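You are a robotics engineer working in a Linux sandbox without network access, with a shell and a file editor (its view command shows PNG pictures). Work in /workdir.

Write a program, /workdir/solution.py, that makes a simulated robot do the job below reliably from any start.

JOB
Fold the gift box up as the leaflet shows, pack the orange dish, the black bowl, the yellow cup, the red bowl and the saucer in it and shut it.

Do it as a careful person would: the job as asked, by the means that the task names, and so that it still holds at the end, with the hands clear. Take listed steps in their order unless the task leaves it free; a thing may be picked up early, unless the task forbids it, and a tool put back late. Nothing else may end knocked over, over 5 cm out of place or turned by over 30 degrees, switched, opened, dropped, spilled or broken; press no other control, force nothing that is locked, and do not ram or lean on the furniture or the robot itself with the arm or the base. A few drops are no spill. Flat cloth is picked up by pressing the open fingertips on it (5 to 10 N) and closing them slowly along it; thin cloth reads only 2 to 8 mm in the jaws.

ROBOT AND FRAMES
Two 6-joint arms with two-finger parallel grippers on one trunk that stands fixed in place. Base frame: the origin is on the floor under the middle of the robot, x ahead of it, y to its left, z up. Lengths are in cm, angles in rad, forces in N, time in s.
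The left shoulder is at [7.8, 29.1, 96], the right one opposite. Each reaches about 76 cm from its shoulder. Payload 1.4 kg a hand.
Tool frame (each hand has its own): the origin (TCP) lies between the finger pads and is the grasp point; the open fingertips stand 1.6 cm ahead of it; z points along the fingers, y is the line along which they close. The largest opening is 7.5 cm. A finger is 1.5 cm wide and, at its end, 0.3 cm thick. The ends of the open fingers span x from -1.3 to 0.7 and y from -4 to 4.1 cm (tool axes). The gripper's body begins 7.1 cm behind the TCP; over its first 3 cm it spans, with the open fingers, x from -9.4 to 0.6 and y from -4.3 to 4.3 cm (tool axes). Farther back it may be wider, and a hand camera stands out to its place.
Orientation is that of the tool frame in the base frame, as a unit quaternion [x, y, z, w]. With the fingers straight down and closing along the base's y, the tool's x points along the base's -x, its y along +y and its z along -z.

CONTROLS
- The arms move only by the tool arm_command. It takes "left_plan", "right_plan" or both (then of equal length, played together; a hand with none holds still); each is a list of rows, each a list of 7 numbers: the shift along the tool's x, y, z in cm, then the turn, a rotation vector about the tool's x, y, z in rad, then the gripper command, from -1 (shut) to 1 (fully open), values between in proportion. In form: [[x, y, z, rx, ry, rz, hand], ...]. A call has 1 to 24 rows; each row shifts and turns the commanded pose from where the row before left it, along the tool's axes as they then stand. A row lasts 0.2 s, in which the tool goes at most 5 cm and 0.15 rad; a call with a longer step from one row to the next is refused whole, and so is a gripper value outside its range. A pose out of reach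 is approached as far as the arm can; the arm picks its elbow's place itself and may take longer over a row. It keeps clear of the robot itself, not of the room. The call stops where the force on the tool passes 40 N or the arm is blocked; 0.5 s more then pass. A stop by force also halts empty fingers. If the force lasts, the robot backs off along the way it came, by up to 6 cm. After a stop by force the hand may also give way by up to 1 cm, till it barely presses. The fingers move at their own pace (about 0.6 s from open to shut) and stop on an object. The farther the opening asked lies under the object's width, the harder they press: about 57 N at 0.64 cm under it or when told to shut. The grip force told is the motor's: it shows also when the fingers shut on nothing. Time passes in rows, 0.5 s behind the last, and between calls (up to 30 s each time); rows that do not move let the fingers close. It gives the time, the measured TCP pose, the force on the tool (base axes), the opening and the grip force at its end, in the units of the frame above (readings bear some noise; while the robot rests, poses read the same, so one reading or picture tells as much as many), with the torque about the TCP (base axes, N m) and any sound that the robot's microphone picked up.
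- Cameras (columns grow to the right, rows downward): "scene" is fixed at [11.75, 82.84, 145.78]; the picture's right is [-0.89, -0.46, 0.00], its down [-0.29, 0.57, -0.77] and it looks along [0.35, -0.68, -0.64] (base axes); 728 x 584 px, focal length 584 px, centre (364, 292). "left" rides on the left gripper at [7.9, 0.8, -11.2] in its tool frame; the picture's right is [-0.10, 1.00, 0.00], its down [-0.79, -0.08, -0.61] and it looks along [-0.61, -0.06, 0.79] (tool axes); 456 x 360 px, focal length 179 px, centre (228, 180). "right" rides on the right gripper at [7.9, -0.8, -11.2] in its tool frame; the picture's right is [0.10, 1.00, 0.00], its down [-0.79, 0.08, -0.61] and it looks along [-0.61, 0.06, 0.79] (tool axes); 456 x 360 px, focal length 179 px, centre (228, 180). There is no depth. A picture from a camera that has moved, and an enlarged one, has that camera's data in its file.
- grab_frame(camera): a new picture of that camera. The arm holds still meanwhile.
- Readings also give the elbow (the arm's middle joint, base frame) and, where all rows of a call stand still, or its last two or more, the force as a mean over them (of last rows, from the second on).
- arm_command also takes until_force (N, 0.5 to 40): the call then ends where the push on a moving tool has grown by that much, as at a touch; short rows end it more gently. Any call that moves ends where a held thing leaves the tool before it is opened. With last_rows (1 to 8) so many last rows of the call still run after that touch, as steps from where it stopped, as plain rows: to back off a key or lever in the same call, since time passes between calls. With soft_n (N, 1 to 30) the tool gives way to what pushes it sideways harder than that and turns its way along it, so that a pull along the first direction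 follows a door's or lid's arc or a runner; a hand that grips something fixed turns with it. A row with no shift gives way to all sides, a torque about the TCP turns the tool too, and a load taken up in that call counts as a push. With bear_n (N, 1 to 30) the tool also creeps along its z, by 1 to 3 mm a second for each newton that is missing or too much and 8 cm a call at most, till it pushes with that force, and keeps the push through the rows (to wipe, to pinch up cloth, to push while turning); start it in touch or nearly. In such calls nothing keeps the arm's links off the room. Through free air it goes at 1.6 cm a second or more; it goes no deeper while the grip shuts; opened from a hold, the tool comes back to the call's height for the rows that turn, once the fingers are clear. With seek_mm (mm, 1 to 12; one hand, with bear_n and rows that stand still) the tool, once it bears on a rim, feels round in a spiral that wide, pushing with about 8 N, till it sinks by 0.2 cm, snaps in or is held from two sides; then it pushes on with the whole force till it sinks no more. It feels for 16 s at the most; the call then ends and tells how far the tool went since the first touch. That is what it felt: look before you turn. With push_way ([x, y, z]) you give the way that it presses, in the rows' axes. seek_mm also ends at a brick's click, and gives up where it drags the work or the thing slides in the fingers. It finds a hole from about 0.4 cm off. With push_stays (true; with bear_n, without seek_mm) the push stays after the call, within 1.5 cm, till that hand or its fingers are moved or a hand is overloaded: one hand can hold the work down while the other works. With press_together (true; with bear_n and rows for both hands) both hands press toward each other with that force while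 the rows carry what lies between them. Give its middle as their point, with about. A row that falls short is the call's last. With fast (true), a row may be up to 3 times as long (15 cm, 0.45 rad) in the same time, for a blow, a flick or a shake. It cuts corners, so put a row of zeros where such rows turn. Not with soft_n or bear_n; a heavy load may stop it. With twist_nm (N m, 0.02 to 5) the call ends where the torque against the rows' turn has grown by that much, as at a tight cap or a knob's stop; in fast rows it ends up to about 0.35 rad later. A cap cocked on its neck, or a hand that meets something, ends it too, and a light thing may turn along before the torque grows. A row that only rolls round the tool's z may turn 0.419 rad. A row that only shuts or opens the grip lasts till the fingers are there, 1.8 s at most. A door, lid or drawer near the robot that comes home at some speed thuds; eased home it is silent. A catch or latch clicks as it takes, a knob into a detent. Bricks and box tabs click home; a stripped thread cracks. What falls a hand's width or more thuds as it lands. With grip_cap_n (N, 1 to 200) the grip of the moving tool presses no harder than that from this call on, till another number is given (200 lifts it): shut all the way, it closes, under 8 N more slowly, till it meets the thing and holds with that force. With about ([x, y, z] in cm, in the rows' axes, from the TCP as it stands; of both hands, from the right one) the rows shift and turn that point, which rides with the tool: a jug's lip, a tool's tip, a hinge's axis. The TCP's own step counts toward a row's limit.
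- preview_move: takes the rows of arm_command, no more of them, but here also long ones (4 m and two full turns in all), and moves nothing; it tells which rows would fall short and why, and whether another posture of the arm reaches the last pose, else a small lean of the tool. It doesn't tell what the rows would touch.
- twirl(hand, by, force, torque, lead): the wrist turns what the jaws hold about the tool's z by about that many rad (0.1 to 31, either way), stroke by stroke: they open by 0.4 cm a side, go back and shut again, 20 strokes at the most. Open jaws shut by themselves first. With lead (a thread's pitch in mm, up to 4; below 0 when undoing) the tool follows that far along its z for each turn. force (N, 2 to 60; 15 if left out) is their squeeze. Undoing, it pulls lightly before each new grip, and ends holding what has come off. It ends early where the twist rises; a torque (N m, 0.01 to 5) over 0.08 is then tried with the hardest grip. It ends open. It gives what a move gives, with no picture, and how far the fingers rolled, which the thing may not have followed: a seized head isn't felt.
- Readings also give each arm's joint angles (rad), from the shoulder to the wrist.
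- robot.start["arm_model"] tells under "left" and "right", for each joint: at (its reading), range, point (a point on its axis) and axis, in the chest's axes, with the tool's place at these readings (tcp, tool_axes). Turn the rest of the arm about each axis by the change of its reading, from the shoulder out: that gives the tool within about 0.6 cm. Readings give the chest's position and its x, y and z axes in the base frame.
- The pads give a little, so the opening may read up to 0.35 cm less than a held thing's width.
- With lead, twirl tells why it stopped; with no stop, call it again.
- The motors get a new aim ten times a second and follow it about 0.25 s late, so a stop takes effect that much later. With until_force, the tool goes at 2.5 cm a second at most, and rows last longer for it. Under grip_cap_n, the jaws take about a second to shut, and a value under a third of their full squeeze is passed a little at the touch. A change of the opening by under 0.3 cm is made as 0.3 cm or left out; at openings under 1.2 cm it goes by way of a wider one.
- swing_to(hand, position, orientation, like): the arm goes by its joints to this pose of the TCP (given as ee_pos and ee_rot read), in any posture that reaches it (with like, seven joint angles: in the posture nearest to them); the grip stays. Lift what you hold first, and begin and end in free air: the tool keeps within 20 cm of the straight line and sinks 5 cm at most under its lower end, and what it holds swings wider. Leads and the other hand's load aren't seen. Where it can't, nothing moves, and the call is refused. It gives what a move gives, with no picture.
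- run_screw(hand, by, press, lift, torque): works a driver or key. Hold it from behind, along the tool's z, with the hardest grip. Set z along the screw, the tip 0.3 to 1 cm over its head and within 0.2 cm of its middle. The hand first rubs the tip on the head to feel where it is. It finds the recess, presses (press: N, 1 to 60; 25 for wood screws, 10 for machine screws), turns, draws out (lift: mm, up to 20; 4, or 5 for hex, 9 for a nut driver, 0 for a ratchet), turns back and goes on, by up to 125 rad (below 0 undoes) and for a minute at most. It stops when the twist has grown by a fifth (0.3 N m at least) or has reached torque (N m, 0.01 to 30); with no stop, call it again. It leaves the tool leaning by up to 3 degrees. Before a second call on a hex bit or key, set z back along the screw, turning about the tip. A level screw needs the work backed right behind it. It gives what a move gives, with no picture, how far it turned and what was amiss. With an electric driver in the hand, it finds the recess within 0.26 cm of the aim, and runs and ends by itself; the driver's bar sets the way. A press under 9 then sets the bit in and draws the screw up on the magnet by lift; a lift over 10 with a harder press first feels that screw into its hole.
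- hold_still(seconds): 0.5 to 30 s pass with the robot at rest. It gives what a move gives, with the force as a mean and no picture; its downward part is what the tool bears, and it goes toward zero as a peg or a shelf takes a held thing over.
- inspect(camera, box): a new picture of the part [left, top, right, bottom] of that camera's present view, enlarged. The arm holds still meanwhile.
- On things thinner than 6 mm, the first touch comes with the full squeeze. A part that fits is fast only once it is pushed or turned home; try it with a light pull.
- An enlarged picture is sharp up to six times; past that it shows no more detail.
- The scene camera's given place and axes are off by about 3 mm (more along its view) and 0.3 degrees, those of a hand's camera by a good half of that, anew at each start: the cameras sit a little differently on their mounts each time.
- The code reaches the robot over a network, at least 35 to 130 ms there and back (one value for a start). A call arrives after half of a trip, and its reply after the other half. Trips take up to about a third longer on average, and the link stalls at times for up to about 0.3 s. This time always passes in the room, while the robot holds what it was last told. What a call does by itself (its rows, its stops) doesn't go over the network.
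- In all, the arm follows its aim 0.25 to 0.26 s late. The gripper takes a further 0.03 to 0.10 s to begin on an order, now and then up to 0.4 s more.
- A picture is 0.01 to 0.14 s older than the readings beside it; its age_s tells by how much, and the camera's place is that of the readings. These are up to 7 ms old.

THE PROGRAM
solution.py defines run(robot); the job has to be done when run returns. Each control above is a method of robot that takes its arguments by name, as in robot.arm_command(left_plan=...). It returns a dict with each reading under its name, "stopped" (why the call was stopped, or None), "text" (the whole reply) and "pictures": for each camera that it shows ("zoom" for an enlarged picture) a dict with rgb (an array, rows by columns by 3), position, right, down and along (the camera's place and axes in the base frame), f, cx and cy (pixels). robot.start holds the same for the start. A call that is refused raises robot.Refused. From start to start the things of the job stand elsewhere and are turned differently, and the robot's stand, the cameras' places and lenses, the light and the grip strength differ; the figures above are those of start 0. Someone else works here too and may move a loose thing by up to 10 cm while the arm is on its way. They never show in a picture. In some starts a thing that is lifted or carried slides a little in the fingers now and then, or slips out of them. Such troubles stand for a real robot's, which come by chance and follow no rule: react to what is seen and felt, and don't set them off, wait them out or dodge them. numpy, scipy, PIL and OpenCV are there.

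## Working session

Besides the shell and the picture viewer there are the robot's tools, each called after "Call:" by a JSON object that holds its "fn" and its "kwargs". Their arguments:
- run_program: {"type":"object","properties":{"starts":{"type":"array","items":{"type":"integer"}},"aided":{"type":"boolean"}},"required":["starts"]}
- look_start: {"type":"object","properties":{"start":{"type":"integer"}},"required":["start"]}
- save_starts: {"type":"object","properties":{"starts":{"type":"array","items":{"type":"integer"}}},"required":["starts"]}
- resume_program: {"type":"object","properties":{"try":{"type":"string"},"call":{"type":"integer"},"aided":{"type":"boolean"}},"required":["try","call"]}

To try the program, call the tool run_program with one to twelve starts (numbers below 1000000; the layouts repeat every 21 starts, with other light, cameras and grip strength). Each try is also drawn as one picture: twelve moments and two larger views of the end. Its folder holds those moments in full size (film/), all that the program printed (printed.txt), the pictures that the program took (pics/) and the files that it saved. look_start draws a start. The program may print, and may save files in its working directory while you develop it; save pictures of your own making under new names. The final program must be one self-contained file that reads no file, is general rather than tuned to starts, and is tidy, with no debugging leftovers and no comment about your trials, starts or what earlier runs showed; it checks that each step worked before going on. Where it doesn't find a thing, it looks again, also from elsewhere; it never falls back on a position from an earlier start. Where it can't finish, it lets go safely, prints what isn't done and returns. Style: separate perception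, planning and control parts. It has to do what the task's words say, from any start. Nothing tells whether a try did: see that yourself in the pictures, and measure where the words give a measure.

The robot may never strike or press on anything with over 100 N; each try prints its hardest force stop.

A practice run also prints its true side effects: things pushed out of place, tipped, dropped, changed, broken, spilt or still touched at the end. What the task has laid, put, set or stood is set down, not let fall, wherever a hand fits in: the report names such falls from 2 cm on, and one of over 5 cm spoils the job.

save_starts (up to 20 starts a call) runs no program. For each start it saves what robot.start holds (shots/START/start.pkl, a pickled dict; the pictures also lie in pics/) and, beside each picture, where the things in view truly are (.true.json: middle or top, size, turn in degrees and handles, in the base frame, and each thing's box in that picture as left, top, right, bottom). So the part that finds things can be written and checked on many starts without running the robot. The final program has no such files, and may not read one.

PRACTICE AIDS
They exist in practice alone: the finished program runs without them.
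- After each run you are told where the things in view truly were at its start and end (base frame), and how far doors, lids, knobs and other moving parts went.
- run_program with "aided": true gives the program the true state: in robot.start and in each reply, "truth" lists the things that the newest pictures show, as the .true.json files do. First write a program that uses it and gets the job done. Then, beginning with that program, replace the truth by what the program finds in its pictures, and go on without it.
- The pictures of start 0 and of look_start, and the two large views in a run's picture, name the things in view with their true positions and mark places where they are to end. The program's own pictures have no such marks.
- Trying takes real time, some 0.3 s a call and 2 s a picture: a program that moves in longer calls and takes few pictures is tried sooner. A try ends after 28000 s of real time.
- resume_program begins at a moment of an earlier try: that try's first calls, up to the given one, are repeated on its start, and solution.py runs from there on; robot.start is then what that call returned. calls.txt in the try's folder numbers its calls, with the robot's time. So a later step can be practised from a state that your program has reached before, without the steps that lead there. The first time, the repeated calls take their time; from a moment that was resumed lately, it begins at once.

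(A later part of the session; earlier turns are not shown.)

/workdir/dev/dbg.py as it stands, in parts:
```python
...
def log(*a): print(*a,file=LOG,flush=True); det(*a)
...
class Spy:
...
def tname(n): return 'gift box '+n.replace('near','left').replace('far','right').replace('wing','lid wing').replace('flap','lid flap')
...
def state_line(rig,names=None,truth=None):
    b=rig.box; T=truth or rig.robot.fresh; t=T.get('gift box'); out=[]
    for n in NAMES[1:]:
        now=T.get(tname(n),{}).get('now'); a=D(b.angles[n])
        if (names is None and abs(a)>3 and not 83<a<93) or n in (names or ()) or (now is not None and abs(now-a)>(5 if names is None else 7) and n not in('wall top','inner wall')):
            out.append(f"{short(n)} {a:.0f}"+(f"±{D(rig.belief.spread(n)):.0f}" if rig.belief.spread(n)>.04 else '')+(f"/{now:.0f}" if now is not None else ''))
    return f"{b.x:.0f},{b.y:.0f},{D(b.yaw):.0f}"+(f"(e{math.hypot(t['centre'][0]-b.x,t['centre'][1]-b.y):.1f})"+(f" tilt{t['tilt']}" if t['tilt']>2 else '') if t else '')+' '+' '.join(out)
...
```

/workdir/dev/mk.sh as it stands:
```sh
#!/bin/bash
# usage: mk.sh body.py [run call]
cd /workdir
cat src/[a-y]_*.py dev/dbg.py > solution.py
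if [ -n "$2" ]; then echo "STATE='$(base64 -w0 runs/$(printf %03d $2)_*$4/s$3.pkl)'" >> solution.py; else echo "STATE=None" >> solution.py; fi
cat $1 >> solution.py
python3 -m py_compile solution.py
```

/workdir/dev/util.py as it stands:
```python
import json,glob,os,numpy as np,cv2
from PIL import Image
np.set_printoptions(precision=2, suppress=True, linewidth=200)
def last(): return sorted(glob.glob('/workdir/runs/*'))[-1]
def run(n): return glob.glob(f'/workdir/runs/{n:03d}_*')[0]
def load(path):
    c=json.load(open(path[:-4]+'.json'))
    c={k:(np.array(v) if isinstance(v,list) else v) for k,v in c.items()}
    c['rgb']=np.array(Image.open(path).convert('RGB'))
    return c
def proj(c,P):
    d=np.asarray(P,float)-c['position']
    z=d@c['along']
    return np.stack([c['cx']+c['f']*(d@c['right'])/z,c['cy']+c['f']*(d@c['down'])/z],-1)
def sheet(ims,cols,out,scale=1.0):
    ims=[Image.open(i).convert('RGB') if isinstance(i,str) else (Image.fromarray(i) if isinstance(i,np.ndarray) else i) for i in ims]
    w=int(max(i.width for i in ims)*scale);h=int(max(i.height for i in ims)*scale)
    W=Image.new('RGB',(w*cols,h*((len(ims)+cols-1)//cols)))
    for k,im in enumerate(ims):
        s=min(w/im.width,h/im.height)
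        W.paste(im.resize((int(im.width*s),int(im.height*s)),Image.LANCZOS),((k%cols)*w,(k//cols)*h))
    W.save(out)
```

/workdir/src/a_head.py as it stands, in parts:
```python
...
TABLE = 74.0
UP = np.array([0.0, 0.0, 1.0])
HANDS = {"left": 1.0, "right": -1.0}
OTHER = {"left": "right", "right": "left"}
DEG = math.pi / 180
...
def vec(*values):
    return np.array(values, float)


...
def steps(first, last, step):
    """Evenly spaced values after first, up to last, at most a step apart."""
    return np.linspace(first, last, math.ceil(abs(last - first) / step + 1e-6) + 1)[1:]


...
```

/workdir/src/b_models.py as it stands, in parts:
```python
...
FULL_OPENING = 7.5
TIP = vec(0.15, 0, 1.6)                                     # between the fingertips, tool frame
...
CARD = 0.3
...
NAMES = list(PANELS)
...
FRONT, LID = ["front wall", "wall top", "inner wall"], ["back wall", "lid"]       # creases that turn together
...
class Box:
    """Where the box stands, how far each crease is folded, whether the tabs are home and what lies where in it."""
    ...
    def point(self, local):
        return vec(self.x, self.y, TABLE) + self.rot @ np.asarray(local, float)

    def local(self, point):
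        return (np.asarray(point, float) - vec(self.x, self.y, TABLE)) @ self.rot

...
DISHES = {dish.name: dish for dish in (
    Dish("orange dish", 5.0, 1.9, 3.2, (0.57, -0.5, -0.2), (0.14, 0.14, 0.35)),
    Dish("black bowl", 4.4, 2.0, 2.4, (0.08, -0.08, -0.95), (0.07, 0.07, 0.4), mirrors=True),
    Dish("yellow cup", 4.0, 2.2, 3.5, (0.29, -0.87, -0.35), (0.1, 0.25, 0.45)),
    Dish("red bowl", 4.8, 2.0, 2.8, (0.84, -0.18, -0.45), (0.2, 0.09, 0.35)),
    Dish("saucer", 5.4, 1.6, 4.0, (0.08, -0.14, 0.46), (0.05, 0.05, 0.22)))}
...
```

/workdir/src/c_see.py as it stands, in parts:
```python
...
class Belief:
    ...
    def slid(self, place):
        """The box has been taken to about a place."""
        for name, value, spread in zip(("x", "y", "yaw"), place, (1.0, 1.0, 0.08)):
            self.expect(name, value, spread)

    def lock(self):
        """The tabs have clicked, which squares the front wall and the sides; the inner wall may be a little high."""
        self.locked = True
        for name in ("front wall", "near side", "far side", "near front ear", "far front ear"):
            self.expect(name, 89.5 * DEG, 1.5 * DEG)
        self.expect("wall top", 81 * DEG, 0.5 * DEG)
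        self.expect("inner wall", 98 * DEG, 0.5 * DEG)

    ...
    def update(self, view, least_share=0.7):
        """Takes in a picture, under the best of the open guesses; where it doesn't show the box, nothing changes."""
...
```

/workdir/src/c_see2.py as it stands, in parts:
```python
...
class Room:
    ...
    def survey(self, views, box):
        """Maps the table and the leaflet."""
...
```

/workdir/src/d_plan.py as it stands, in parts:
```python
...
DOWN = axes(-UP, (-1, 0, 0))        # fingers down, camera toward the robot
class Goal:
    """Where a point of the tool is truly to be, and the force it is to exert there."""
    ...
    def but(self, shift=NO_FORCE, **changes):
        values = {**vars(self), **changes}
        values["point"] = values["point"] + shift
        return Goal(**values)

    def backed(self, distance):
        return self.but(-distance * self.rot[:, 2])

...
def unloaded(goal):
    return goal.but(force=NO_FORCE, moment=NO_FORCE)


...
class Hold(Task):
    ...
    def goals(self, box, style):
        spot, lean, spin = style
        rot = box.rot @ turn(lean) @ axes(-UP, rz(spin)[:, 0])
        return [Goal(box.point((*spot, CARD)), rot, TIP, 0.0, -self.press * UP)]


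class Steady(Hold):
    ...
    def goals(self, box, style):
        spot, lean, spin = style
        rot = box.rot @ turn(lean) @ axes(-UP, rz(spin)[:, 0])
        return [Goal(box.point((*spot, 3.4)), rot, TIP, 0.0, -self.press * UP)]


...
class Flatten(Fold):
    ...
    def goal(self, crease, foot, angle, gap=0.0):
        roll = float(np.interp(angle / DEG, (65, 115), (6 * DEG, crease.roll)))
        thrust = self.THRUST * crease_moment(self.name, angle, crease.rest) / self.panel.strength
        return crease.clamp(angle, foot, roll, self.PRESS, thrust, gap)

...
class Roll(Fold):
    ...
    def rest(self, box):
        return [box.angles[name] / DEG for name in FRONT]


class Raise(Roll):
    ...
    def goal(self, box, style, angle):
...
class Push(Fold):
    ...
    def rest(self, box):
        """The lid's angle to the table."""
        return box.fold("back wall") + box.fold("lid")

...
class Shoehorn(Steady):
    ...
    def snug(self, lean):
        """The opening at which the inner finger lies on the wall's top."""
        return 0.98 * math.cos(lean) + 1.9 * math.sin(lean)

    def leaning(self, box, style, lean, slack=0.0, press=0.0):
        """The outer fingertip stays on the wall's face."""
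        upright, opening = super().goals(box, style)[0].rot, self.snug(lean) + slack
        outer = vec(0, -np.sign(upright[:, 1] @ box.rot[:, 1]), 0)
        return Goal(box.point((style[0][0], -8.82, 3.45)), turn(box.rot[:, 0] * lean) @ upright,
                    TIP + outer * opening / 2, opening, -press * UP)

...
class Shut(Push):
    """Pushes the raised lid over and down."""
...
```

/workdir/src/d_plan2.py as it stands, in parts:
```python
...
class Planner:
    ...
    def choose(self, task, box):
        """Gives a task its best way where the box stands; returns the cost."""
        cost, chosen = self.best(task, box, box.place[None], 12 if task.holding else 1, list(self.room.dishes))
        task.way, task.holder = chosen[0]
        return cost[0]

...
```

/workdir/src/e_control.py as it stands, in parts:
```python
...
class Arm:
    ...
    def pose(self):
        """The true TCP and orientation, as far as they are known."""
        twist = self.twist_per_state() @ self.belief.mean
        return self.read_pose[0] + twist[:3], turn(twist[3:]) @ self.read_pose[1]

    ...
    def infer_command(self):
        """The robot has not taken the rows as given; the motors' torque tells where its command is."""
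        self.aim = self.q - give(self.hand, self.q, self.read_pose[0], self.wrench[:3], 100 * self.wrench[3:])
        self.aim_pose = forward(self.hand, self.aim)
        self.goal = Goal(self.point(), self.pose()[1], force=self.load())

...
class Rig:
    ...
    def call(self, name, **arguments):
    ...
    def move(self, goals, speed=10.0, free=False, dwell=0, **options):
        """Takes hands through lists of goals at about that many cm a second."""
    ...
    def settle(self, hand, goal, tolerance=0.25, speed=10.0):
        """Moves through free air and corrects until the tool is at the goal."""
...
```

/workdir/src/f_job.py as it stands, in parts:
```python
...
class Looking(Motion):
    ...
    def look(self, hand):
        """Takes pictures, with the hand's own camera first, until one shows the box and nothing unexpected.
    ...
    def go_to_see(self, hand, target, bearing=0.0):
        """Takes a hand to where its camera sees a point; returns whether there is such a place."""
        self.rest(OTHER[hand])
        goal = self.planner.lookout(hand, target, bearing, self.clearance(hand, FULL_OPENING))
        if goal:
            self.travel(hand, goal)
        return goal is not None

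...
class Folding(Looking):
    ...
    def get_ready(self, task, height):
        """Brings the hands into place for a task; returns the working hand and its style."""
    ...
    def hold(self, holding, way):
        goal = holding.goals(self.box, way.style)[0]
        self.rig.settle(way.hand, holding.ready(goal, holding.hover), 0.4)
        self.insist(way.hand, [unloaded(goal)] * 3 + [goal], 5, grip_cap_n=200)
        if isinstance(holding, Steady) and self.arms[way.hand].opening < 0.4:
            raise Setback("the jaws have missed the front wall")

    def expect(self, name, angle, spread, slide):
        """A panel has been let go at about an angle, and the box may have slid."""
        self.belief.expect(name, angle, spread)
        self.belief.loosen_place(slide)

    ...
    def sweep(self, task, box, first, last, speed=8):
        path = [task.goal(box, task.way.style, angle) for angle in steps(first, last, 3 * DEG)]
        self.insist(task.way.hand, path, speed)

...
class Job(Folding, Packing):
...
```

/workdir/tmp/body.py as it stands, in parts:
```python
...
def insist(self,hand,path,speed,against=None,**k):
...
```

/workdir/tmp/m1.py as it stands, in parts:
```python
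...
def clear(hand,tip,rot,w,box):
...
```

```bash
cd /workdir && cat src/d_plan2.py; sed -n '/^def hand_hulls/,/^def /p;/^def arm_balls/,/^def /p' src/*.py; grep -n 'PANELS = ' -A32 src/b_models.py
```

```text
# ======================================================================================
# Planning: reach, clearance, routes and the place of the box
# ======================================================================================
# A margin is positive when all is well; one unit is about a centimetre or a tenth of a radian.

HAND_PLANES = [np.unique(ConvexHull(part).equations.round(5), axis=0) for part in hand_hulls(0.0)[4:]]
PLATFORM_FRONT, PLATFORM_TOP = 16.3, 89.0
BENT_ELBOW = 0.68
AMPLE = 1.5


def strain(margin):
    """What a short margin costs."""
    return np.where(margin > 0, np.maximum(0, AMPLE - margin) ** 2 / AMPLE, math.inf)


def raised_points(box, touched=()):
    """Points of the card and the contents that stand above the table, and which of them lie on certain panels."""
    contents = [box.point(spot) + DISHES[name].points for name, spot in box.contents.items()]
    points = np.vstack([card_points(box)] + contents)
    gripped = np.zeros(len(points), bool)
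    gripped[:len(CARD_PANEL)] = np.isin(CARD_PANEL, [NAMES.index(name) for name in touched])
    raised = points[:, 2] > TABLE + 0.6
    return points[raised], gripped[raised]


def hand_margin(goal, points, gripped):
    """Clearance of the hand from the table and from points, of which some may be between the jaws."""
    local = (points - goal.tcp) @ goal.rot
    from_finger = np.column_stack([local[:, 0], np.abs(local[:, 1]) - goal.opening / 2, local[:, 2]])[~gripped]
    margin = AMPLE
    for k, planes in enumerate(HAND_PLANES):
        near = from_finger if k < 4 else local
        if len(near):
            margin = min(margin, (near @ planes[:, :3].T + planes[:, 3]).max(1).min() - (0.1 if k < 3 else 0.5))
    for k, hull in enumerate(hand_hulls(goal.opening)):
        if k not in (0, 4):
            margin = min(margin, (hull @ goal.rot[2]).min() + goal.tcp[2] - TABLE - (0.4 if k in (1, 5) else 1.0))
    return margin


def posture_margin(q):
    return np.minimum(10 * joint_margin(q) - 1, np.nan_to_num(10 * (q[..., 2] - BENT_ELBOW), nan=-9))


def balls_gap(first, second):
    """The least gap between two sets of balls, for any leading axes."""
    (a, radii), (b, other_radii) = first, second
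    squares = dot(a, a)[..., None] + dot(b, b)[..., None, :] - 2 * a @ b.swapaxes(-1, -2)
    return (np.sqrt(np.maximum(squares, 0)) - radii[:, None] - other_radii).min((-1, -2))


def platform_margin(balls):
    centres, radii = balls
    beyond = np.maximum(centres[..., [0, 2]] - vec(PLATFORM_FRONT, PLATFORM_TOP), 0)
    return (np.linalg.norm(beyond, axis=-1) - radii)[..., :-4].min(-1) - 1.5


def place_rotations(places):
    out, side = arm_plane(places[:, 2])
    return np.stack([out, side, 0 * out + UP], -1)


def at_places(points, places):
    """Points of a box that stands at the origin, for each of many places (rows of x, y and yaw)."""
    return points @ place_rotations(places).swapaxes(1, 2) + (places * vec(1, 1, 0))[:, None]


def path_between(start, end):
    count = np.linalg.norm((end - start) * vec(1, 1, 20)) + 1
    return start + steps(0, 1, 1 / count)[:, None] * (end - start)


class Way:
    """One hand and one style for a task, with the goals for a box that stands at the origin."""

    def __init__(self, hand, style, kind, goals, support, cost, tall):
        self.hand, self.style, self.kind = hand, style, kind
        self.support, self.cost, self.tall = np.array(support), cost, tall
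        self.opening = max(goal.opening for goal in goals)
        self.tcps, self.rots, self.points, self.forces, self.moments = (
            np.array([getattr(goal, key) for goal in goals]) for key in ("tcp", "rot", "point", "force", "moment"))


class Planner:
    DRAG_COST, PARK_COST, RETRY_COST, CLOSED = 1.5, 1.5, 0.6, 30.0
    SLIP = 7.5          # how far the box may slide while it is worked on, with a margin
    GRID = np.stack(np.meshgrid(np.arange(26, 57, 3), np.arange(-24, 13, 4), np.arange(-40, 41, 10) * DEG,
                                indexing="ij"), -1)

    def __init__(self, room):
        self.room = room
        self.maps = {}
        self.attempts, self.tried = Counter(), Counter()    # of tasks, and of their ways
        self.here = Counter()                               # of tasks since the box was last moved
        self.stuck = Counter()                              # of plans since then that found no grip on a dish
        self.freed = None                                   # the dish that the box has been moved away from

    # ---- One task ----

    def room_margin(self, balls):
        centres, radii = balls
        return np.minimum(platform_margin(balls), (self.room.leaflet_distance(centres) - radii).min(-1) - 0.5)

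    def in_the_way(self, balls, names):
        """For each dish, whether an arm comes too near it; the last axes of the balls are goal, ball and place."""
        centres, radii = balls
        return [(self.room.dish_distance(name, centres) - radii).min((-1, -2)) < 0.8 for name in names]

    def ways(self, task, box, shapes, shifts=()):
        """The ways in which a hand keeps clear of the box itself, the least awkward first."""
        box = box.placed(0, 0, 0)
        clouds = [raised_points(shape.placed(0, 0, 0), task.touched) for shape in shapes]
        points = clouds[0][0]
        tall = cKDTree(points) if len(clouds) == 1 and (points[:, 2] > TABLE + 10).any() else None
        ways = []
        for style in task.styles(box):
            goals = task.goals(box, style)
            margin = task.brush + min(hand_margin(goal, *cloud) for goal, cloud in zip(itertools.cycle(goals), clouds))
            if margin > 0:
                cost = task.awkwardness(style) + strain(margin) + task.blindness(goals[0], points)
                support = task.support(box, style)
                for shifted in (box.placed(*shift) for shift in shifts):
                    goals, support = goals + task.goals(shifted, style), support + task.support(shifted, style)
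                for hand in task.hands:
                    kind = str(task), hand, task.kind_of(style)
                    ways.append(Way(hand, style, kind, goals, support, cost + self.RETRY_COST * self.tried[kind], tall))
        return sorted(ways, key=lambda way: way.cost)

    def note(self, task):
        """Should a task be needed again, other ways and places than those it has had are the better."""
        self.attempts[str(task)] += 1
        if isinstance(task, (Drag, Slide)):
            self.here.clear()
            self.stuck.clear()
        else:
            self.here[str(task)] += 1
            self.tried.update(way.kind for way in (task.way, task.taken) if way)

    def rate(self, way, places, index, dishes=()):
        """Of the places with some indices, those where a way is open; its cost and the arm's balls there.

        The balls are those of the arm as it lies and as it is commanded.
        """
        rots = place_rotations(places[index])
        q = inverse(way.hand, at_places(way.tcps, places[index]), rots[:, None] @ way.rots)
        margin = np.minimum(posture_margin(q).min(1),
                            self.room.table_margin(at_places(way.support, places[index])).min(1) * 2 - 2)
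        index, rots, q, margin = (array[margin > 0] for array in (index, rots, q, margin))
        if len(index) == 0:
            return index, margin, None
        lag = give(way.hand, q, at_places(way.points, places[index]), way.forces @ rots.swapaxes(1, 2),
                   way.moments @ rots.swapaxes(1, 2))
        lying, commanded = (arm_balls(way.hand, posture, way.opening) for posture in (q, q + lag))
        margins = [10 * joint_margin(q + lag), 20 * (0.28 - np.linalg.norm(lag[..., 3:], axis=-1)),
                   5 * (1.25 - overreach(way.hand, q, lag)), self.room_margin(lying), platform_margin(commanded)]
        if way.tall:
            local = (lying[0][..., -10:, :] - (places[index] * vec(1, 1, 0))[:, None, None]) @ rots[:, None]
            margins.append((way.tall.query(local, distance_upper_bound=10)[0] - lying[1][-10:]).min(-1))
        cost = way.cost + strain(np.minimum(margin, np.min(margins, (0, 2))))
        cost = cost + self.PARK_COST * 2 * sum(self.in_the_way(lying, dishes))
        return index, cost, (np.concatenate([lying[0], commanded[0]], 2), np.tile(lying[1], 2))

    def best(self, task, box, places, depth, dishes=()):
        """For each place the least cost of a task, with the worker's and the holder's way.

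        Holders are sought for that many of each hand's best ways.
        """
        shapes, everywhere = task.shapes(box), np.arange(len(places))
        costs = {hand: np.full((len(places), depth), math.inf) for hand in HANDS}
        workers = {hand: np.full((len(places), depth), None) for hand in HANDS}
        centres = {}
        for way in self.ways(task, box, shapes, task.shifts):
            known = costs[way.hand]
            index, cost, balls = self.rate(way, places, everywhere[known.max(1) > way.cost], dishes)
            better = cost < known[index].max(1)
            if better.any():
                slots = index[better], known[index[better]].argmax(1)
                centres.setdefault(way.hand, np.zeros((*known.shape, *balls[0].shape[1:])))[slots] = balls[0][better]
                known[slots], workers[way.hand][slots] = cost[better], way
        total, chosen = np.full(len(places), math.inf), np.full((len(places), 2), None)

        def offer(index, cost, hand, holder):
            better = cost.min(1) < total[index]
            index, slots = index[better], cost[better].argmin(1)
            total[index], chosen[index, 0], chosen[index, 1] = cost[better].min(1), workers[hand][index, slots], holder

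        if not task.holding:
            for hand in HANDS:
                offer(everywhere, costs[hand], hand, None)
        for holder in self.ways(task.holding, box, shapes, task.shifts) if task.holding else ():
            hand = OTHER[holder.hand]
            index, cost, balls = self.rate(holder, places, everywhere[costs[hand].min(1) + holder.cost < total], dishes)
            if len(index):
                gaps = balls_gap((centres[hand][index], balls[1]), (balls[0][:, None], balls[1])).min(-1)
                offer(index, costs[hand][index] + cost[:, None] + strain(gaps / 2 - 1.2), hand, holder)
        return total, chosen

    def choose(self, task, box):
        """Gives a task its best way where the box stands; returns the cost."""
        cost, chosen = self.best(task, box, box.place[None], 12 if task.holding else 1, list(self.room.dishes))
        task.way, task.holder = chosen[0]
        return cost[0]

    def by_grip(self, task, box):
        """The best cost and way of grasping a dish, for each hand and lean: these stay while it is held."""
        others, found = [name for name in self.room.dishes if name != task.name], {}
        for way in self.ways(task, box, task.shapes(box)):
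            key = way.hand, way.style[2]
            if way.cost < found.get(key, [math.inf])[0]:
                cost = self.rate(way, box.place[None], np.arange(1), others)[1].min(initial=math.inf)
                if cost < found.get(key, [math.inf])[0]:
                    found[key] = cost, way
        return found

    def choose_transfer(self, task, box):
        """Gives a task that moves a dish its best ways of taking it and of putting it down; returns the cost."""
        takes = self.by_grip(task.taking(box, self.room.dishes[task.name]), box)
        puts = self.by_grip(task, box)
        options = [(takes[key][0] + puts[key][0], takes[key][1], puts[key][1]) for key in takes if key in puts]
        cost, task.taken, task.way = min(options, key=lambda row: row[0], default=(math.inf, None, None))
        return cost

    def raking(self, name, box):
        """The task of drawing a dish a short way, to where the hands get at it better."""
        start = self.room.dishes[name]
        lengths, headings = np.array(list(itertools.product((7, 12), np.arange(24) * 15 * DEG))).T
        paths = start - np.linspace(0, lengths, 9).T[..., None] * arm_plane(headings)[0][:, None]
        gaps = [cKDTree(card_points(box)[:, :2]).query(paths[..., :2])[0], self.room.leaflet_distance(paths),
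                self.room.table_margin(paths)]
        gaps += [self.room.dish_distance(other, paths) for other in self.room.dishes if other != name]
        gaps = np.min(gaps, 0) - DISHES[name].radius
        reach = np.min([np.linalg.norm((paths - arm_base(hand))[..., :2], axis=-1) for hand in HANDS], 0)
        trouble = np.maximum(6 - gaps, 0) + np.maximum(reach - 54, 0)
        good = (gaps.min(1) > min(gaps[0, 0], 1.5) - 0.2) & (trouble[:, -1] < trouble[:, 0] - 2)
        strokes = np.column_stack([lengths, 0.15 * trouble[:, -1], headings - box.yaw])
        return Rake(name, box.local(start), strokes[good])

    def parking(self, name, box, path=()):
        """The task of putting a dish within easy reach, clear of the box where it is and where it will go.

        If no hand can grip it, it is raked; if not that, it is looked for anew, and then the box is taken away from it.
        """
        card = at_places(card_points(box.placed(0, 0, 0))[::3], np.array([box.place, *path]))
        spots = level_grid(vec(45, 0, TABLE), (24, 66), 2.0).reshape(-1, 3)
        clearance = cKDTree(card.reshape(-1, 3)[:, :2]).query(spots[:, :2])[0] - DISHES[name].radius
        to_edge = self.room.table_margin(spots)
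        margins = [clearance - 3, to_edge - 4.5, clearance + to_edge - self.SLIP - 2,
                   self.room.leaflet_distance(spots) - 9, np.linalg.norm(spots - self.room.dishes[name], axis=1) - 5]
        margins += [self.room.dish_distance(other, spots) - 6.5 for other in self.room.dishes if other != name]
        chosen = []
        for hand in HANDS:
            reach = np.linalg.norm((spots - arm_base(hand))[:, :2], axis=1)
            merit = (np.minimum(clearance, 14) - 0.3 * np.abs(reach - 42)
                     - 0.06 * np.linalg.norm(spots - self.room.dishes[name], axis=1))
            merit[np.min(margins, 0) < 0] = -math.inf
            for _ in range(2):
                if merit.max() > -math.inf:
                    chosen.append(spots[merit.argmax()])
                    merit[np.linalg.norm(spots - chosen[-1], axis=1) < 8] = -math.inf
        task = Park(name, [box.local(spot) for spot in chosen])
        if self.choose_transfer(task, box) < math.inf or self.choose(task := self.raking(name, box), box) < math.inf:
            return task
        self.stuck[name] += 1
        if self.stuck[name] > 1 and (task := self.making_room(name, box)):
            self.freed = name
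            return task
        del self.room.dishes[name]
        raise Setback(f"the {name} can't be moved")

    # ---- The whole job ----

    def remaining(self, box):
        """The tasks that are left, each with the box as it should be by then."""
        tasks = []
        while task := next_task(box, self.attempts):
            if isinstance(task, Pack) and task.name in self.room.dishes:
                task.hands = [min(HANDS, key=lambda hand: np.linalg.norm(self.room.dishes[task.name] - arm_base(hand)))]
            tasks.append((task, box))
            box = task.outcome(box)
        return tasks

    def standing_room(self, box, places):
        """Where the box has its floor on the table and is clear of the leaflet and the robot."""
        floor = np.column_stack([PANELS["floor"].outline, [TABLE] * 4])
        card = at_places(card_points(box.placed(0, 0, 0))[::5], places)
        return ((self.room.table_margin(at_places(floor, places)).min(1) > 0.8)
                & (self.room.leaflet_distance(card).min(1) > 1.5) & (card[..., 0].min(1) > PLATFORM_FRONT + 1))

    def cost_map(self, task, box, anew=False):
        """A task's cost at each place of the grid, with a share of the cost round it, as the box may slide."""
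        key = str(task), tuple(task.hands)
        if anew or key not in self.maps:
            places = self.GRID.reshape(-1, 3)
            cost, free = np.full(len(places), self.CLOSED), self.standing_room(box, places)
            cost[free] = np.minimum(self.best(task, box, places[free], 2 if task.holding else 1)[0], self.CLOSED)
            around = uniform_filter(np.minimum(cost, cost.min() + 5).reshape(self.GRID.shape[:3]), 3, mode="nearest")
            self.maps[key] = cost + 0.3 * np.maximum(0, around.ravel() - cost)
        return self.maps[key]

    def swept_dishes(self, box, path):
        """The dishes that the box would meet on a path, or that its raised lid would keep the hands from."""
        card = at_places(card_points(box.placed(0, 0, 0))[::2], path[::-2])
        berth = np.full(card.shape[:2], 2.5)
        berth[0, card[0, :, 2] > TABLE + 8] = 9.0
        return [name for name in self.room.dishes if (self.room.dish_distance(name, card * vec(1, 1, 0)) < berth).any()]

    def gaps_to(self, name, box, places):
        """How far a dish stands from the box at each of some places."""
        card = at_places(card_points(box.placed(0, 0, 0))[::3], np.array(places))
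        return self.room.dish_distance(name, card * vec(1, 1, 0)).min(1)

    def endangered_dishes(self, box, path):
        """The dishes that the box could push off the table, where it is or where it will go."""
        return [name for name, centre in self.room.dishes.items() if not self.stuck[name]
                and self.room.table_margin(centre) + self.gaps_to(name, box, [box.place, *path]).min() < self.SLIP]

    def making_room(self, name, box):
        """The task of taking the box away from a dish close beside it; None if there is no way."""
        places = self.GRID.reshape(-1, 3)
        gap, gaps = self.gaps_to(name, box, [box.place])[0], self.gaps_to(name, box, places)
        costs = np.linalg.norm((places - box.place) * vec(1, 1, 20), axis=1) - 3 * np.minimum(gaps, 12)
        open_places = np.flatnonzero((np.minimum(gaps, 15) > gap + 3) & self.standing_room(box, places))
        for k in sorted(open_places, key=costs.__getitem__)[:40]:
            path = path_between(box.place, places[k])
            if self.gaps_to(name, box, path).min() > gap - 0.3 and set(self.swept_dishes(box, path)) <= {name}:
                cost, task = self.dragging(box, path)
                if cost < math.inf:
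                    return task
        return None

    def dragging(self, box, path):
        """The cost and the task of taking the box along a path of places."""
        task = Slide() if box.locked else Drag()
        task.path = path
        task.shifts = (path[[len(path) // 2, -1]] - box.place) @ box.rot
        return self.choose(task, box), task

    def relocation(self, box, tasks, cost_here):
        """The task of moving the box, if the rest of the job is the easier for it."""
        places, later = self.GRID.reshape(-1, 3), 0.0
        for task, shape in tasks[:0:-1]:
            later = later + self.cost_map(task, shape)
            later = np.minimum(later, later.min() + self.DRAG_COST + 1)
        apart = np.linalg.norm((places - box.place) * vec(1, 1, 20), axis=1)
        now = self.cost_map(*tasks[0], anew=cost_here > 2.5)
        failures = self.here[str(tasks[0][0])]
        best_total, best = min(cost_here + failures, self.CLOSED + 5) + (later + 0 * apart)[apart.argmin()], None
        totals = np.where((apart > 2 + failures) & (now < self.CLOSED),
                          now + later + self.DRAG_COST + 0.04 * apart, math.inf)
        options = []
        for k in np.argsort(totals)[:120]:
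            path = path_between(box.place, places[k])
            if totals[k] < best_total and self.standing_room(box, path[len(path) // 2:]).all():
                options.append((totals[k] + self.PARK_COST * len(self.swept_dishes(box, path)), path))
        for total, path in sorted(options, key=lambda row: row[0])[:20]:
            if total + 0.5 < best_total:
                cost, task = self.dragging(box, path)
                if total + cost / 2 < best_total:
                    best_total, best = total + cost / 2, task
        return best

    def plan(self, box):
        """The next task with its ways: one of the job's, or moving the box or a dish to make room for it."""
        tasks = self.remaining(box)
        if not tasks:
            return None
        task, freed, self.freed = tasks[0][0], self.freed, None
        cost = self.choose(task, box)
        drag = self.relocation(box, tasks, cost)
        path = drag.path if drag else ()
        if freed in self.room.dishes:
            return self.parking(freed, box, path)
        if not isinstance(task, Pack):
            for name in self.endangered_dishes(box, path):
                return self.parking(name, box, path)
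        if drag:
            for name in self.swept_dishes(box, path):
                return self.parking(name, box, path)
            task = drag
        elif cost == math.inf:
            self.note(task)
            raise Setback(f"no hand can {task}")
        elif isinstance(task, Pack):
            return task if self.choose_transfer(task, box) < cost + 4 else self.parking(task.name, box)
        elif isinstance(task, Lift):
            for name in self.swept_dishes(Push().outcome(box), box.place[None]):
                return self.parking(name, box)
        for way in filter(None, (task.way, task.holder)):
            balls = self.rate(way, box.place[None], np.arange(1))[2]
            lying = balls[0][:, :, :len(balls[1]) // 2], balls[1][:len(balls[1]) // 2]
            for name, near in zip(self.room.dishes, self.in_the_way(lying, self.room.dishes)):
                if near[0]:
                    return self.parking(name, box, path)
        return task

    # ---- Routes and lookouts ----

    def clearance(self, hand, opening, shapes, other_balls, held=None):
        """A function that tells how clear of everything an arm is in its postures, whichever shape the box has."""
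        tree = cKDTree(np.vstack([raised_points(box)[0] for box in shapes] + [shapes[0].point((0, 0, 0))]))

        def margins(q):
            centres, radii = balls = arm_balls(hand, q, opening)
            distances = [centres[..., 2] - TABLE, tree.query(centres, distance_upper_bound=15)[0]]
            distances += [self.room.dish_distance(name, centres) for name in self.room.dishes if name != held]
            return np.min([self.room_margin(balls), (np.min(distances, 0) - radii).min(-1),
                           balls_gap(balls, other_balls) - 2], 0)

        return margins

    def route(self, hand, start, end, margins):
        """Goals that take a hand from one posture to another, clear of everything."""
        def lifted(q, height):
            tcp, rot = forward(hand, q)
            raised = inverse(hand, tcp + height * UP, rot)
            return raised if posture_margin(raised) > -0.5 else q - vec(0, height / 50, 0, 0, 0, 0)

        if joint_margin(end) < -0.05:
            raise Setback(f"the {hand} hand's goal is out of reach")
        generator, weights = np.random.default_rng(0), vec(1, 1, 1, 0.6, 0.6, 0.6)
        ends = np.minimum(margins(np.array([start, end])), 2.5) - 0.3
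        for attempt in range(600):
            height = (0, 4, 8, 14, 20)[attempt % 5]
            vias = [start, lifted(start, height), lifted(end, height), end]
            if attempt >= 5:
                via = (vias[1] + vias[2]) / 2 + generator.normal(size=6) * min(0.6, 0.1 + attempt / 300)
                if posture_margin(via) < 0:
                    continue
                vias.insert(2, via)
            path = np.array([a + part * (b - a) for a, b in zip(vias, vias[1:])
                             for part in steps(0, 1, 0.07 / (np.abs((b - a) * weights).max() + 1e-6))])
            tcps, rots = forward(hand, path)
            wanted = np.min([ends[k] + 0.3 * np.linalg.norm(tcps - forward(hand, q)[0], axis=1)
                             for k, q in enumerate((start, end))], 0)
            if (margins(path) >= np.minimum(wanted, 2.5)).all():
                return [Goal(tcp + rot @ TIP, rot) for tcp, rot in zip(tcps, rots)]
        raise Setback(f"no clear route for the {hand} hand")

    def lookout(self, hand, target, bearing, margins):
        """A goal from which the hand's camera sees a point, if it can from a bearing off the arm's own."""
        own = math.atan2(*(target - arm_base(hand))[1::-1])
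        for distance, part, lean in itertools.product((33, 40, 48), (1, 0.5, 0), vec(0, 15, -15, 30, 45) * DEG):
            rot = rz(own + part * bearing) @ ry(-lean) @ DOWN
            goal = Goal(target, rot, CAMERA_PLACE + distance * CLEAR_SIGHT, FULL_OPENING)
            q = inverse(hand, goal.tcp, rot)
            if posture_margin(q) > 0.5 and margins(q) > 3:
                return goal.but(point=goal.tcp + rot @ TIP, at=TIP)
        return None
def hand_hulls(opening):
    """The hand as convex point sets in its tool frame: two fingers of four parts, body and camera."""
    sections = [(1.6, -0.4, 0.25), (-1.0, -3.0, 1.0), (-3.4, -5.6, 2.1), (-5.0, -9.6, 2.6),
                (-7.1, -9.6, 2.2)]              # along a finger: z, least x, thickness
    hulls = []
    for side in (-1, 1):
        rings = [corners((x, 0.7), (side * opening / 2, side * (opening / 2 + t)), (z,))
                 for z, x, t in sections]
        hulls += [np.vstack(pair) for pair in zip(rings, rings[1:])]
    hulls.append(corners((-9.4, 0.7), (-4.4, 4.4), (-7.1, -10.1)))
    hulls.append(np.array([(3.0 * math.cos(a) - 4.4, 3.0 * math.sin(a), z)
                           for a in np.arange(8) * math.pi / 4 for z in (-10, -20)]))
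    hulls.append(corners((-1.5, 7.0), (-1.5, 1.5), (-12.2, -13.8)))
    hulls.append(corners((6.6, 10.0), (-2.2, 2.2), (-10.3, -13.8)))
    return hulls


def lowest_tip(tcp, rot, opening):
def arm_balls(hand, q, opening=0.0):
    """Centres and radii of balls that stand for the arm in one or many postures."""
    tcp, rot, (shoulder, elbow, pitch, wrist) = arm_chain(hand, q)
    spread = vec(0, opening / 2, 0, 0)
    balls = np.vstack([HAND_BALLS[:2] - spread, HAND_BALLS[:2] + spread, HAND_BALLS[2:]])
    motor = wrist_motor(hand, q, pitch, wrist)
    centres = [tcp + rot @ ball[:3] for ball in balls] + [motor, (motor + wrist) / 2, wrist, pitch]
    centres += [pitch + k / 4 * (elbow - pitch) for k in (1, 2, 3, 4)]
    centres += [elbow + k / 3 * (shoulder - elbow) for k in (1, 2)]
    return np.stack(centres, -2), np.concatenate([balls[:, 3], [3, 3.2, 4.2, 4.5, 5, 5.5, 6, 6.5, 6.5, 6.5]])


# ======================================================================================
# Models: the box
# ======================================================================================
# Box frame: origin on the table under the middle of the floor, y toward the lid, z up.
# "Near" panels lie at negative x, "far" ones at positive x.  A crease reads 0 when flat.

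CARD = 0.3
TABLE_FRICTION = 0.4
CREASE_STRENGTH = 1.2           # N cm for each cm of a crease that yields
CREASE_YIELD = 13 * DEG         # a crease keeps nothing of a fold up to this angle
CREASE_KEEPS = 0.655            # and about this share of what goes beyond it
SIDE_LIMIT = 142 * DEG          # the sides fold no farther


class Panel:
    def __init__(self, name, parent, hinge, outward, outline):
        self.name, self.parent = name, parent
        self.hinge = vec(*hinge, 0)
        self.outward = vec(*outward, 0)
        self.axis = np.cross(self.outward, UP)
        self.outline = np.array(outline, float)
        self.length = float(((self.outline - hinge) @ outward).max())
        self.strength = CREASE_STRENGTH * np.ptp((self.outline - hinge) @ self.axis[:2])


def mirrored(half):
231:PANELS = blank_panels()
232-NAMES = list(PANELS)
233-SLOTS = [[(s * x, y) for x, y in ((2.67, -7.8), (6.34, -7.8), (6.34, -8.25), (2.67, -8.25))]
234-         for s in (-1, 1)]
235-
236-
237-FRONT, LID = ["front wall", "wall top", "inner wall"], ["back wall", "lid"]       # creases that turn together
238-
239-
240-def chain_of(name):
241-    return next((chain for chain in (FRONT, LID) if name in chain), [name])
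242-
243-
244-def creases_of(name):
245-    return ["wall top", "inner wall"] if name == "inner wall" else [name]
246-
247-
248-def kept_angle(peak):
249-    """The angle that a panel springs back to from its farthest fold."""
250-    return CREASE_KEEPS * max(0.0, peak - CREASE_YIELD)
251-
252-
253-def crease_moment(name, angle, rest):
254-    """What it takes to hold a panel at an angle, when it lay at rest at another."""
255-    return PANELS[name].strength * min(1.0, (angle - rest) / (rest / CREASE_KEEPS + CREASE_YIELD - rest))
256-
257-
258-class Box:
259-    """Where the box stands, how far each crease is folded, whether the tabs are home and what lies where in it."""
260-
261-    def __init__(self, x, y, yaw, angles=None, locked=False, contents=()):
262-        self.x, self.y, self.yaw = x, y, yaw
263-        self.angles = dict(angles or dict.fromkeys(NAMES[1:], 0.0))
```

```bash
cd /workdir && ls runs/096_start123/pics; python3 - <<'E'
import sys
sys.path.insert(0,'/workdir/dev')
from util import *
ps=sorted(glob.glob('/workdir/runs/096_start123/pics/*.png'))[-4:]
sheet(ps,2,'/workdir/tmp/a.png',1.1)
E
grep -l -E '^[0-9]+ Shut' runs/0[6-9]*/log.txt | tail -40 | while read f; do d=$(dirname $f); echo $d $(grep -E '^[0-9]+ Shut' $f | awk '{print $1,$5}' | tr '\n' ' '); done | tail -30
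```

```text
722_scene.json
722_scene.png
723_left.json
723_left.png
724_right.json
724_right.png
725_zoom.json
725_zoom.png
runs/086_start30 660 21s 688 16s 727 62s
runs/086_start32 709 74s
runs/086_start34 633 67s
runs/086_start35 684 67s
runs/086_start36 642 69s
runs/086_start39 625 68s
runs/087_start21 693 74s
runs/087_start33 658 70s
runs/087_start37 630 71s
runs/087_start44 675 71s
runs/087_start45 725 35s 737 29s 770 30s 792 120s 844 62s
runs/087_start47 695 69s
runs/087_start48 679 69s
runs/087_start49 826 68s
runs/087_start50 634 69s
runs/087_start52 817 73s
runs/087_start61 673 70s
runs/087_start62 698 71s
runs/089_start44 626 16s 638 69s
runs/089_start45 694 12s 705 62s
runs/089_start46 724 12s 736 70s
runs/089_start47 685 11s 695 72s
runs/089_start51 765 10s 774 67s
runs/089_start53 725 18s 738 71s
runs/089_start54 615 12s 625 67s
runs/089_start55 726 12s 736 68s
runs/089_start56 612 19s 628 71s
runs/089_start57 722 16s 737 17s 750 73s
runs/089_start59 664 9s 676 66s
runs/089_start60 644 12s 658 66s
```

View /workdir/tmp/a.png

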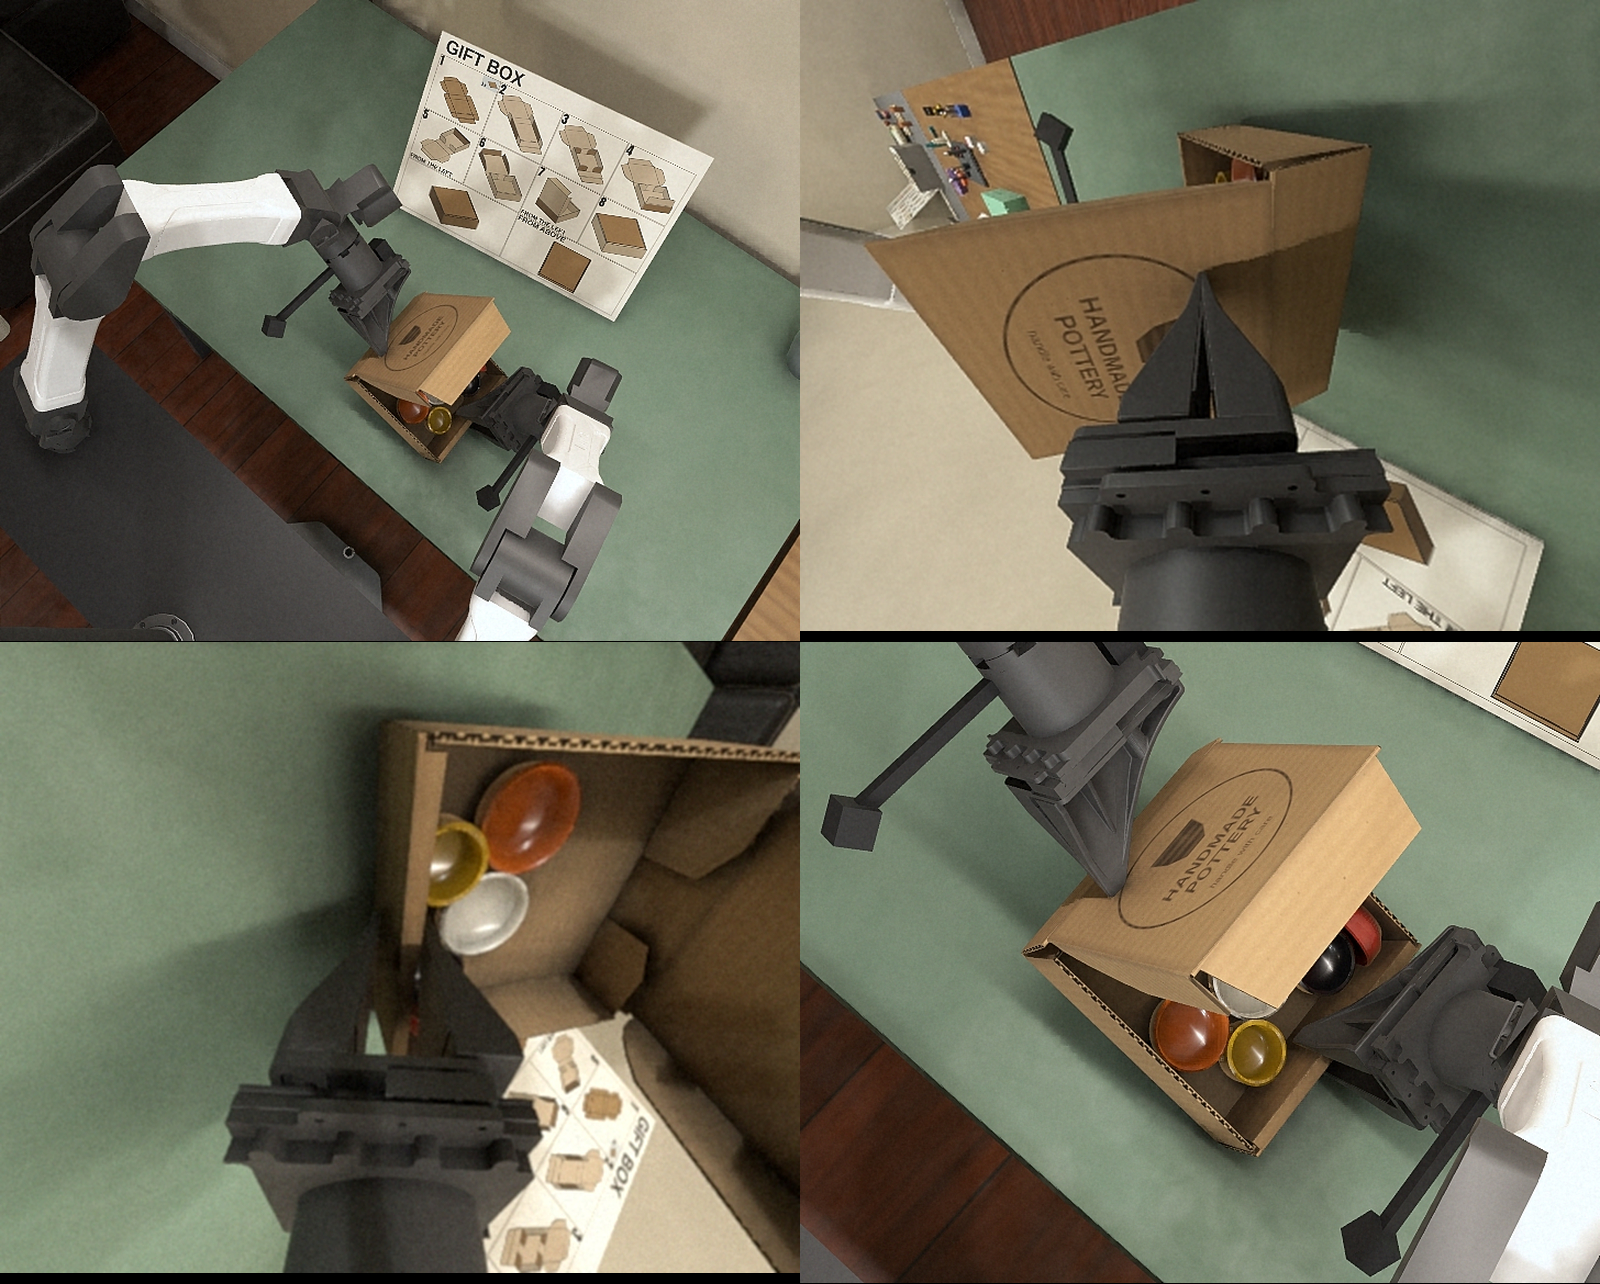

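```bash
cd /workdir && cat tmp/ed.py; sed -n '/    def take_in/,/^class \|^    def [a-s]/p' src/c_see*.py | head -40; cat > tmp/setup123.py <<'E'
def truth_now(rig,cams=('scene',)):
    f={}
    for c in cams: rig.call('grab_frame',camera=c); f.update(rig.robot.fresh)
    return f
def tilt(job,tag,cam='right'):
    f=truth_now(job.rig,(cam,)); t=f.get('gift box') or truth_now(job.rig).get('gift box',{}); f={**f,**job.rig.robot.fresh}
    a=job.arms['right']
    log(f'  {tag}: tilt',t.get('tilt'),t.get('centre'),t.get('yaw'),[f[tname(n)]['now'] for n in LID if tname(n) in f],'holder dz',round((a.point(a.goal.at)-a.goal.point)[2],1))
def dishes(job,tag):
    T=job.rig.robot.truth; t=T['gift box']; b=Box(*t['centre'][:2],RAD(t['yaw']))
    log('  ',tag,' '.join(f"{n[:3]}{b.local(T[n]['centre'])[:2].round(1)}"+(f"t{T[n]['tilt']}" if T[n].get('tilt',0)>5 else '') for n in DISHES if n in T))
def run(robot):
    global JOB
    t0=time.time()
    try:
        spy=Spy(robot,0); spy.start={**robot.start,'pictures':robot.grab_frame(camera='scene')['pictures']}
        JOB=job=Job(spy); rig=job.rig
        for a in job.arms.values(): a.infer_command()
        for hand,op in (('right',3.0),('left',0.0)):
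            a=job.arms[hand]; g=Goal(a.point(),a.pose()[1],opening=op)
            job.insist(hand,[g,g,g.backed(8),g.backed(8).but(8*UP) if hand=='right' else g.backed(8).but(vec(0,14,8))],6,free=True)
        rig.move({h:[Goal(vec(30,s*(32 if s>0 else 22),TABLE+28),DOWN,TIP,FULL_OPENING)] for h,s in HANDS.items()},20,free=True)
        pics={}
        for c in ('scene','left','right'): pics.update(spy.grab_frame(camera=c)['pictures'])
        spy.start={**spy.start,'pictures':pics}; T=spy.truth; B=job.belief
        B.lock(); t=T['gift box']; B.slid((*t['centre'][:2],RAD(t['yaw'])))
        for n in NAMES[1:]:
            d={'near wing':100,'far wing':99,'flap':75}.get(n,89.5)
            B.expect(n,RAD(T[tname(n)]['now'] if tname(n) in T else d),0.02)
        for n in DISHES: B.contents[n]=vec(*B.box.local(T[n]['centre'])[:2],CARD)
        job.survey(); job.room.dishes.clear(); log('begin',state_line(rig)); dishes(job,'')
        for hand,bearing in (('left',0.7),('right',-0.7)):
            if job.go_to_see(hand,job.box.point(UP),bearing): job.look(hand)
        main(job)
    except Exception: log(traceback.format_exc()[-500:])
    log(f'end {JOB.rig.robot.n} t{JOB.rig.robot.t:.0f} wall {time.time()-t0:.0f}')
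E
cat > tmp/t1.py <<'E'
def main(job):
    self=job; task=Shut(); self.planner.choose(task,self.box); log(task.way.hand,task.way.style,task.holder.style)
    self.check_contents=lambda v:None
    hand, style = self.get_ready(task, 5)
    box, other, horn = self.box, OTHER[hand], task.holding
    def lean(first, last, slack, press):
        return [horn.leaning(box, task.holder.style, angle, slack, press) for angle in steps(first, last, 6 * DEG)]
    self.rig.settle(hand, unloaded(task.goals(box, style)[0]), 0.4, 8)
    self.sweep(task, box, task.rest(box), task.UPRIGHT); tilt(job,'upright')
    loose = [horn.leaning(box, task.holder.style, angle, horn.snug(horn.WIDE) + 0.35 - horn.snug(angle))
                 for angle in (0, 0, 0, *steps(0, horn.WIDE, 6 * DEG))]
    self.insist(other, loose[:3],5,dwell=2); tilt(job,'opened')
    self.insist(other, loose[3:7],5); tilt(job,'half')
    self.insist(other, loose[7:],5); tilt(job,'loose')
    self.insist(other, lean(horn.WIDE, horn.WIDE, 0, 3), 5); tilt(job,'pressed')
    self.insist(other, loose[::-1],5); tilt(job,'back')
    self.hold(horn,task.holder); tilt(job,'held')
    self.insist(other, loose,5); tilt(job,'loose')
    self.sweep(task, box, task.UPRIGHT, 145*DEG, 6); tilt(job,'145')
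    self.insist(other, lean(horn.WIDE, horn.WIDE, 0, 3), 5); tilt(job,'pressed')
    self.sweep(task, box, 145*DEG, task.LANDED, 6); tilt(job,'landed')
E
cat tmp/setup123.py tmp/t1.py > tmp/body.py; dev/mk.sh tmp/body.py
```

```text
def sub(path, old, new, count=1):
    p='/workdir/src/'+path; s=open(p).read()
    assert s.count(old)>=1, ('missing', path, old[:60])
    assert count!=1 or s.count(old)==1, ('many', path, old[:60])
    open(p,'w').write(s.replace(old,new))
def between(path, first, last, new):
    """replace from the start of `first` up to (not including) `last`"""
    p='/workdir/src/'+path; s=open(p).read()
    assert s.count(first)==1, ('first', s.count(first), first[:60])
    i=s.index(first); j=s.index(last,i+len(first)) if last else len(s)
    open(p,'w').write(s[:i]+new+s[j:])
    def take_in(self, views, known):
        """Takes in pictures, the clearest first, and that one beyond doubt if none has shown the box yet.

        Returns those that show it.
        """
        shown = []
        for view in sorted(views, key=lambda view: -self.best_fit(view).merit):
            if self.update(view, 0.7 if known or shown else 0.85):
                shown.append(view)
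        return shown

    def find_again(self, view):
```

Call:
{"fn": "resume_program", "kwargs": {"try": "095_start123", "call": 663, "aided": true}}

```text
start 123: the program ran to its end; ended at 1632 s after 56 calls; force stops 0; side effects: market front is still touched; market roll is still touched; market lid is still touched; picture: runs/097_start123/film.png
truly, at the start (base frame, cm): gift box middle [51.8, 2.6, 74.1], turned 25.0 degrees; orange dish middle [36.8, -24.2, 74.9], turned -56.0 degrees; gift box inside top [51.7, 2.7, 74.3], turned 25.0 degrees; black bowl middle [47.6, -36.3, 75.0], turned -155.0 degrees; yellow cup middle [69.4, -21.4, 75.1], turned 77.0 degrees; red bowl middle [44.4, 44.8, 75.0], turned -105.0 degrees; saucer middle [52.5, 40.9, 74.8], turned -20.0 degrees; gift box lid flap middle [38.1, 31.7, 74.1], turned to 0.0 degrees (shut 90.0, open 0.0); gift box lid middle [42.5, 22.4, 74.1], turned to 0.0 degrees (shut 90.0, open 0.0); gift box right lid wing middle [51.1, 26.8, 74.1], turned to 0.0 degrees (shut 90.0, open 0.0); gift box left lid wing middle [33.6, 18.6, 74.1], turned to 0.0 degrees (shut 90.0, open 0.0)
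truly, at the end (base frame, cm): gift box middle [43.4, -2.0, 74.1], turned 21.0 degrees; orange dish middle [39.1, -5.6, 75.2], turned -114.0 degrees; gift box inside top [43.4, -1.9, 74.3], turned 21.0 degrees; yellow cup middle [42.5, -8.5, 75.4], turned -112.0 degrees; red bowl middle [51.5, -4.3, 76.3], turned -24.0 degrees; saucer middle [44.2, -4.1, 75.1], turned -86.0 degrees; gift box wall top middle [46.5, -9.8, 79.3], turned to 86.8 degrees (shut 90.0, open 0.0); gift box front wall middle [46.6, -10.1, 76.7], turned to 89.4 degrees (shut 90.0, open 0.0); gift box inner wall middle [46.4, -9.4, 76.8], turned to 92.4 degrees (shut 90.0, open 0.0); gift box lid middle [43.0, -0.9, 82.6], turned to 65.2 degrees (shut 90.0, open 0.0); gift box left lid wing middle [36.6, -4.7, 81.0], turned to 100.0 degrees (shut 90.0, open 0.0); gift box lid flap middle [46.2, -9.1, 84.4], turned to 73.9 degrees (shut 90.0, open 0.0); gift box left side middle [35.8, -5.0, 76.7], turned to 89.3 degrees (shut 90.0, open 0.0); gift box left back ear middle [35.4, 3.8, 76.7], turned to 90.0 degrees (shut 90.0, open 0.0); gift box back wall middle [40.3, 6.0, 76.7], turned to 90.5 degrees (shut 90.0, open 0.0); gift box right lid wing middle [50.3, 0.7, 81.0], turned to 98.5 degrees (shut 90.0, open 0.0)
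truly, parts that move: gift box lid flap turns from 90 (shut) to 0 (open) degrees: 0 at the start, 0 to 74.3 on the way, 73.9 at the end; gift box lid turns from 90 (shut) to 0 (open) degrees: 0 at the start, 0 to 65.2 on the way, 65.2 at the end; gift box right lid wing turns from 90 (shut) to 0 (open) degrees: 0 at the start, 0 to 98.7 on the way, 98.5 at the end; gift box left lid wing turns from 90 (shut) to 0 (open) degrees: 0 at the start, 0 to 100.1 on the way, 100 at the end; gift box wall top turns from 90 (shut) to 0 (open) degrees: 89.6 at the start, 86.8 to 90.5 on the way, 86.8 at the end; gift box front wall turns from 90 (shut) to 0 (open) degrees: 89.4 at the start, 89.4 to 89.5 on the way, 89.4 at the end; gift box inner wall turns from 90 (shut) to 0 (open) degrees: 89.5 at the start, 88.7 to 93.3 on the way, 92.4 at the end; gift box left front ear turns from 90 (shut) to 0 (open) degrees: 89.6 at the start, 89.6 to 89.6 on the way, 89.6 at the end
```

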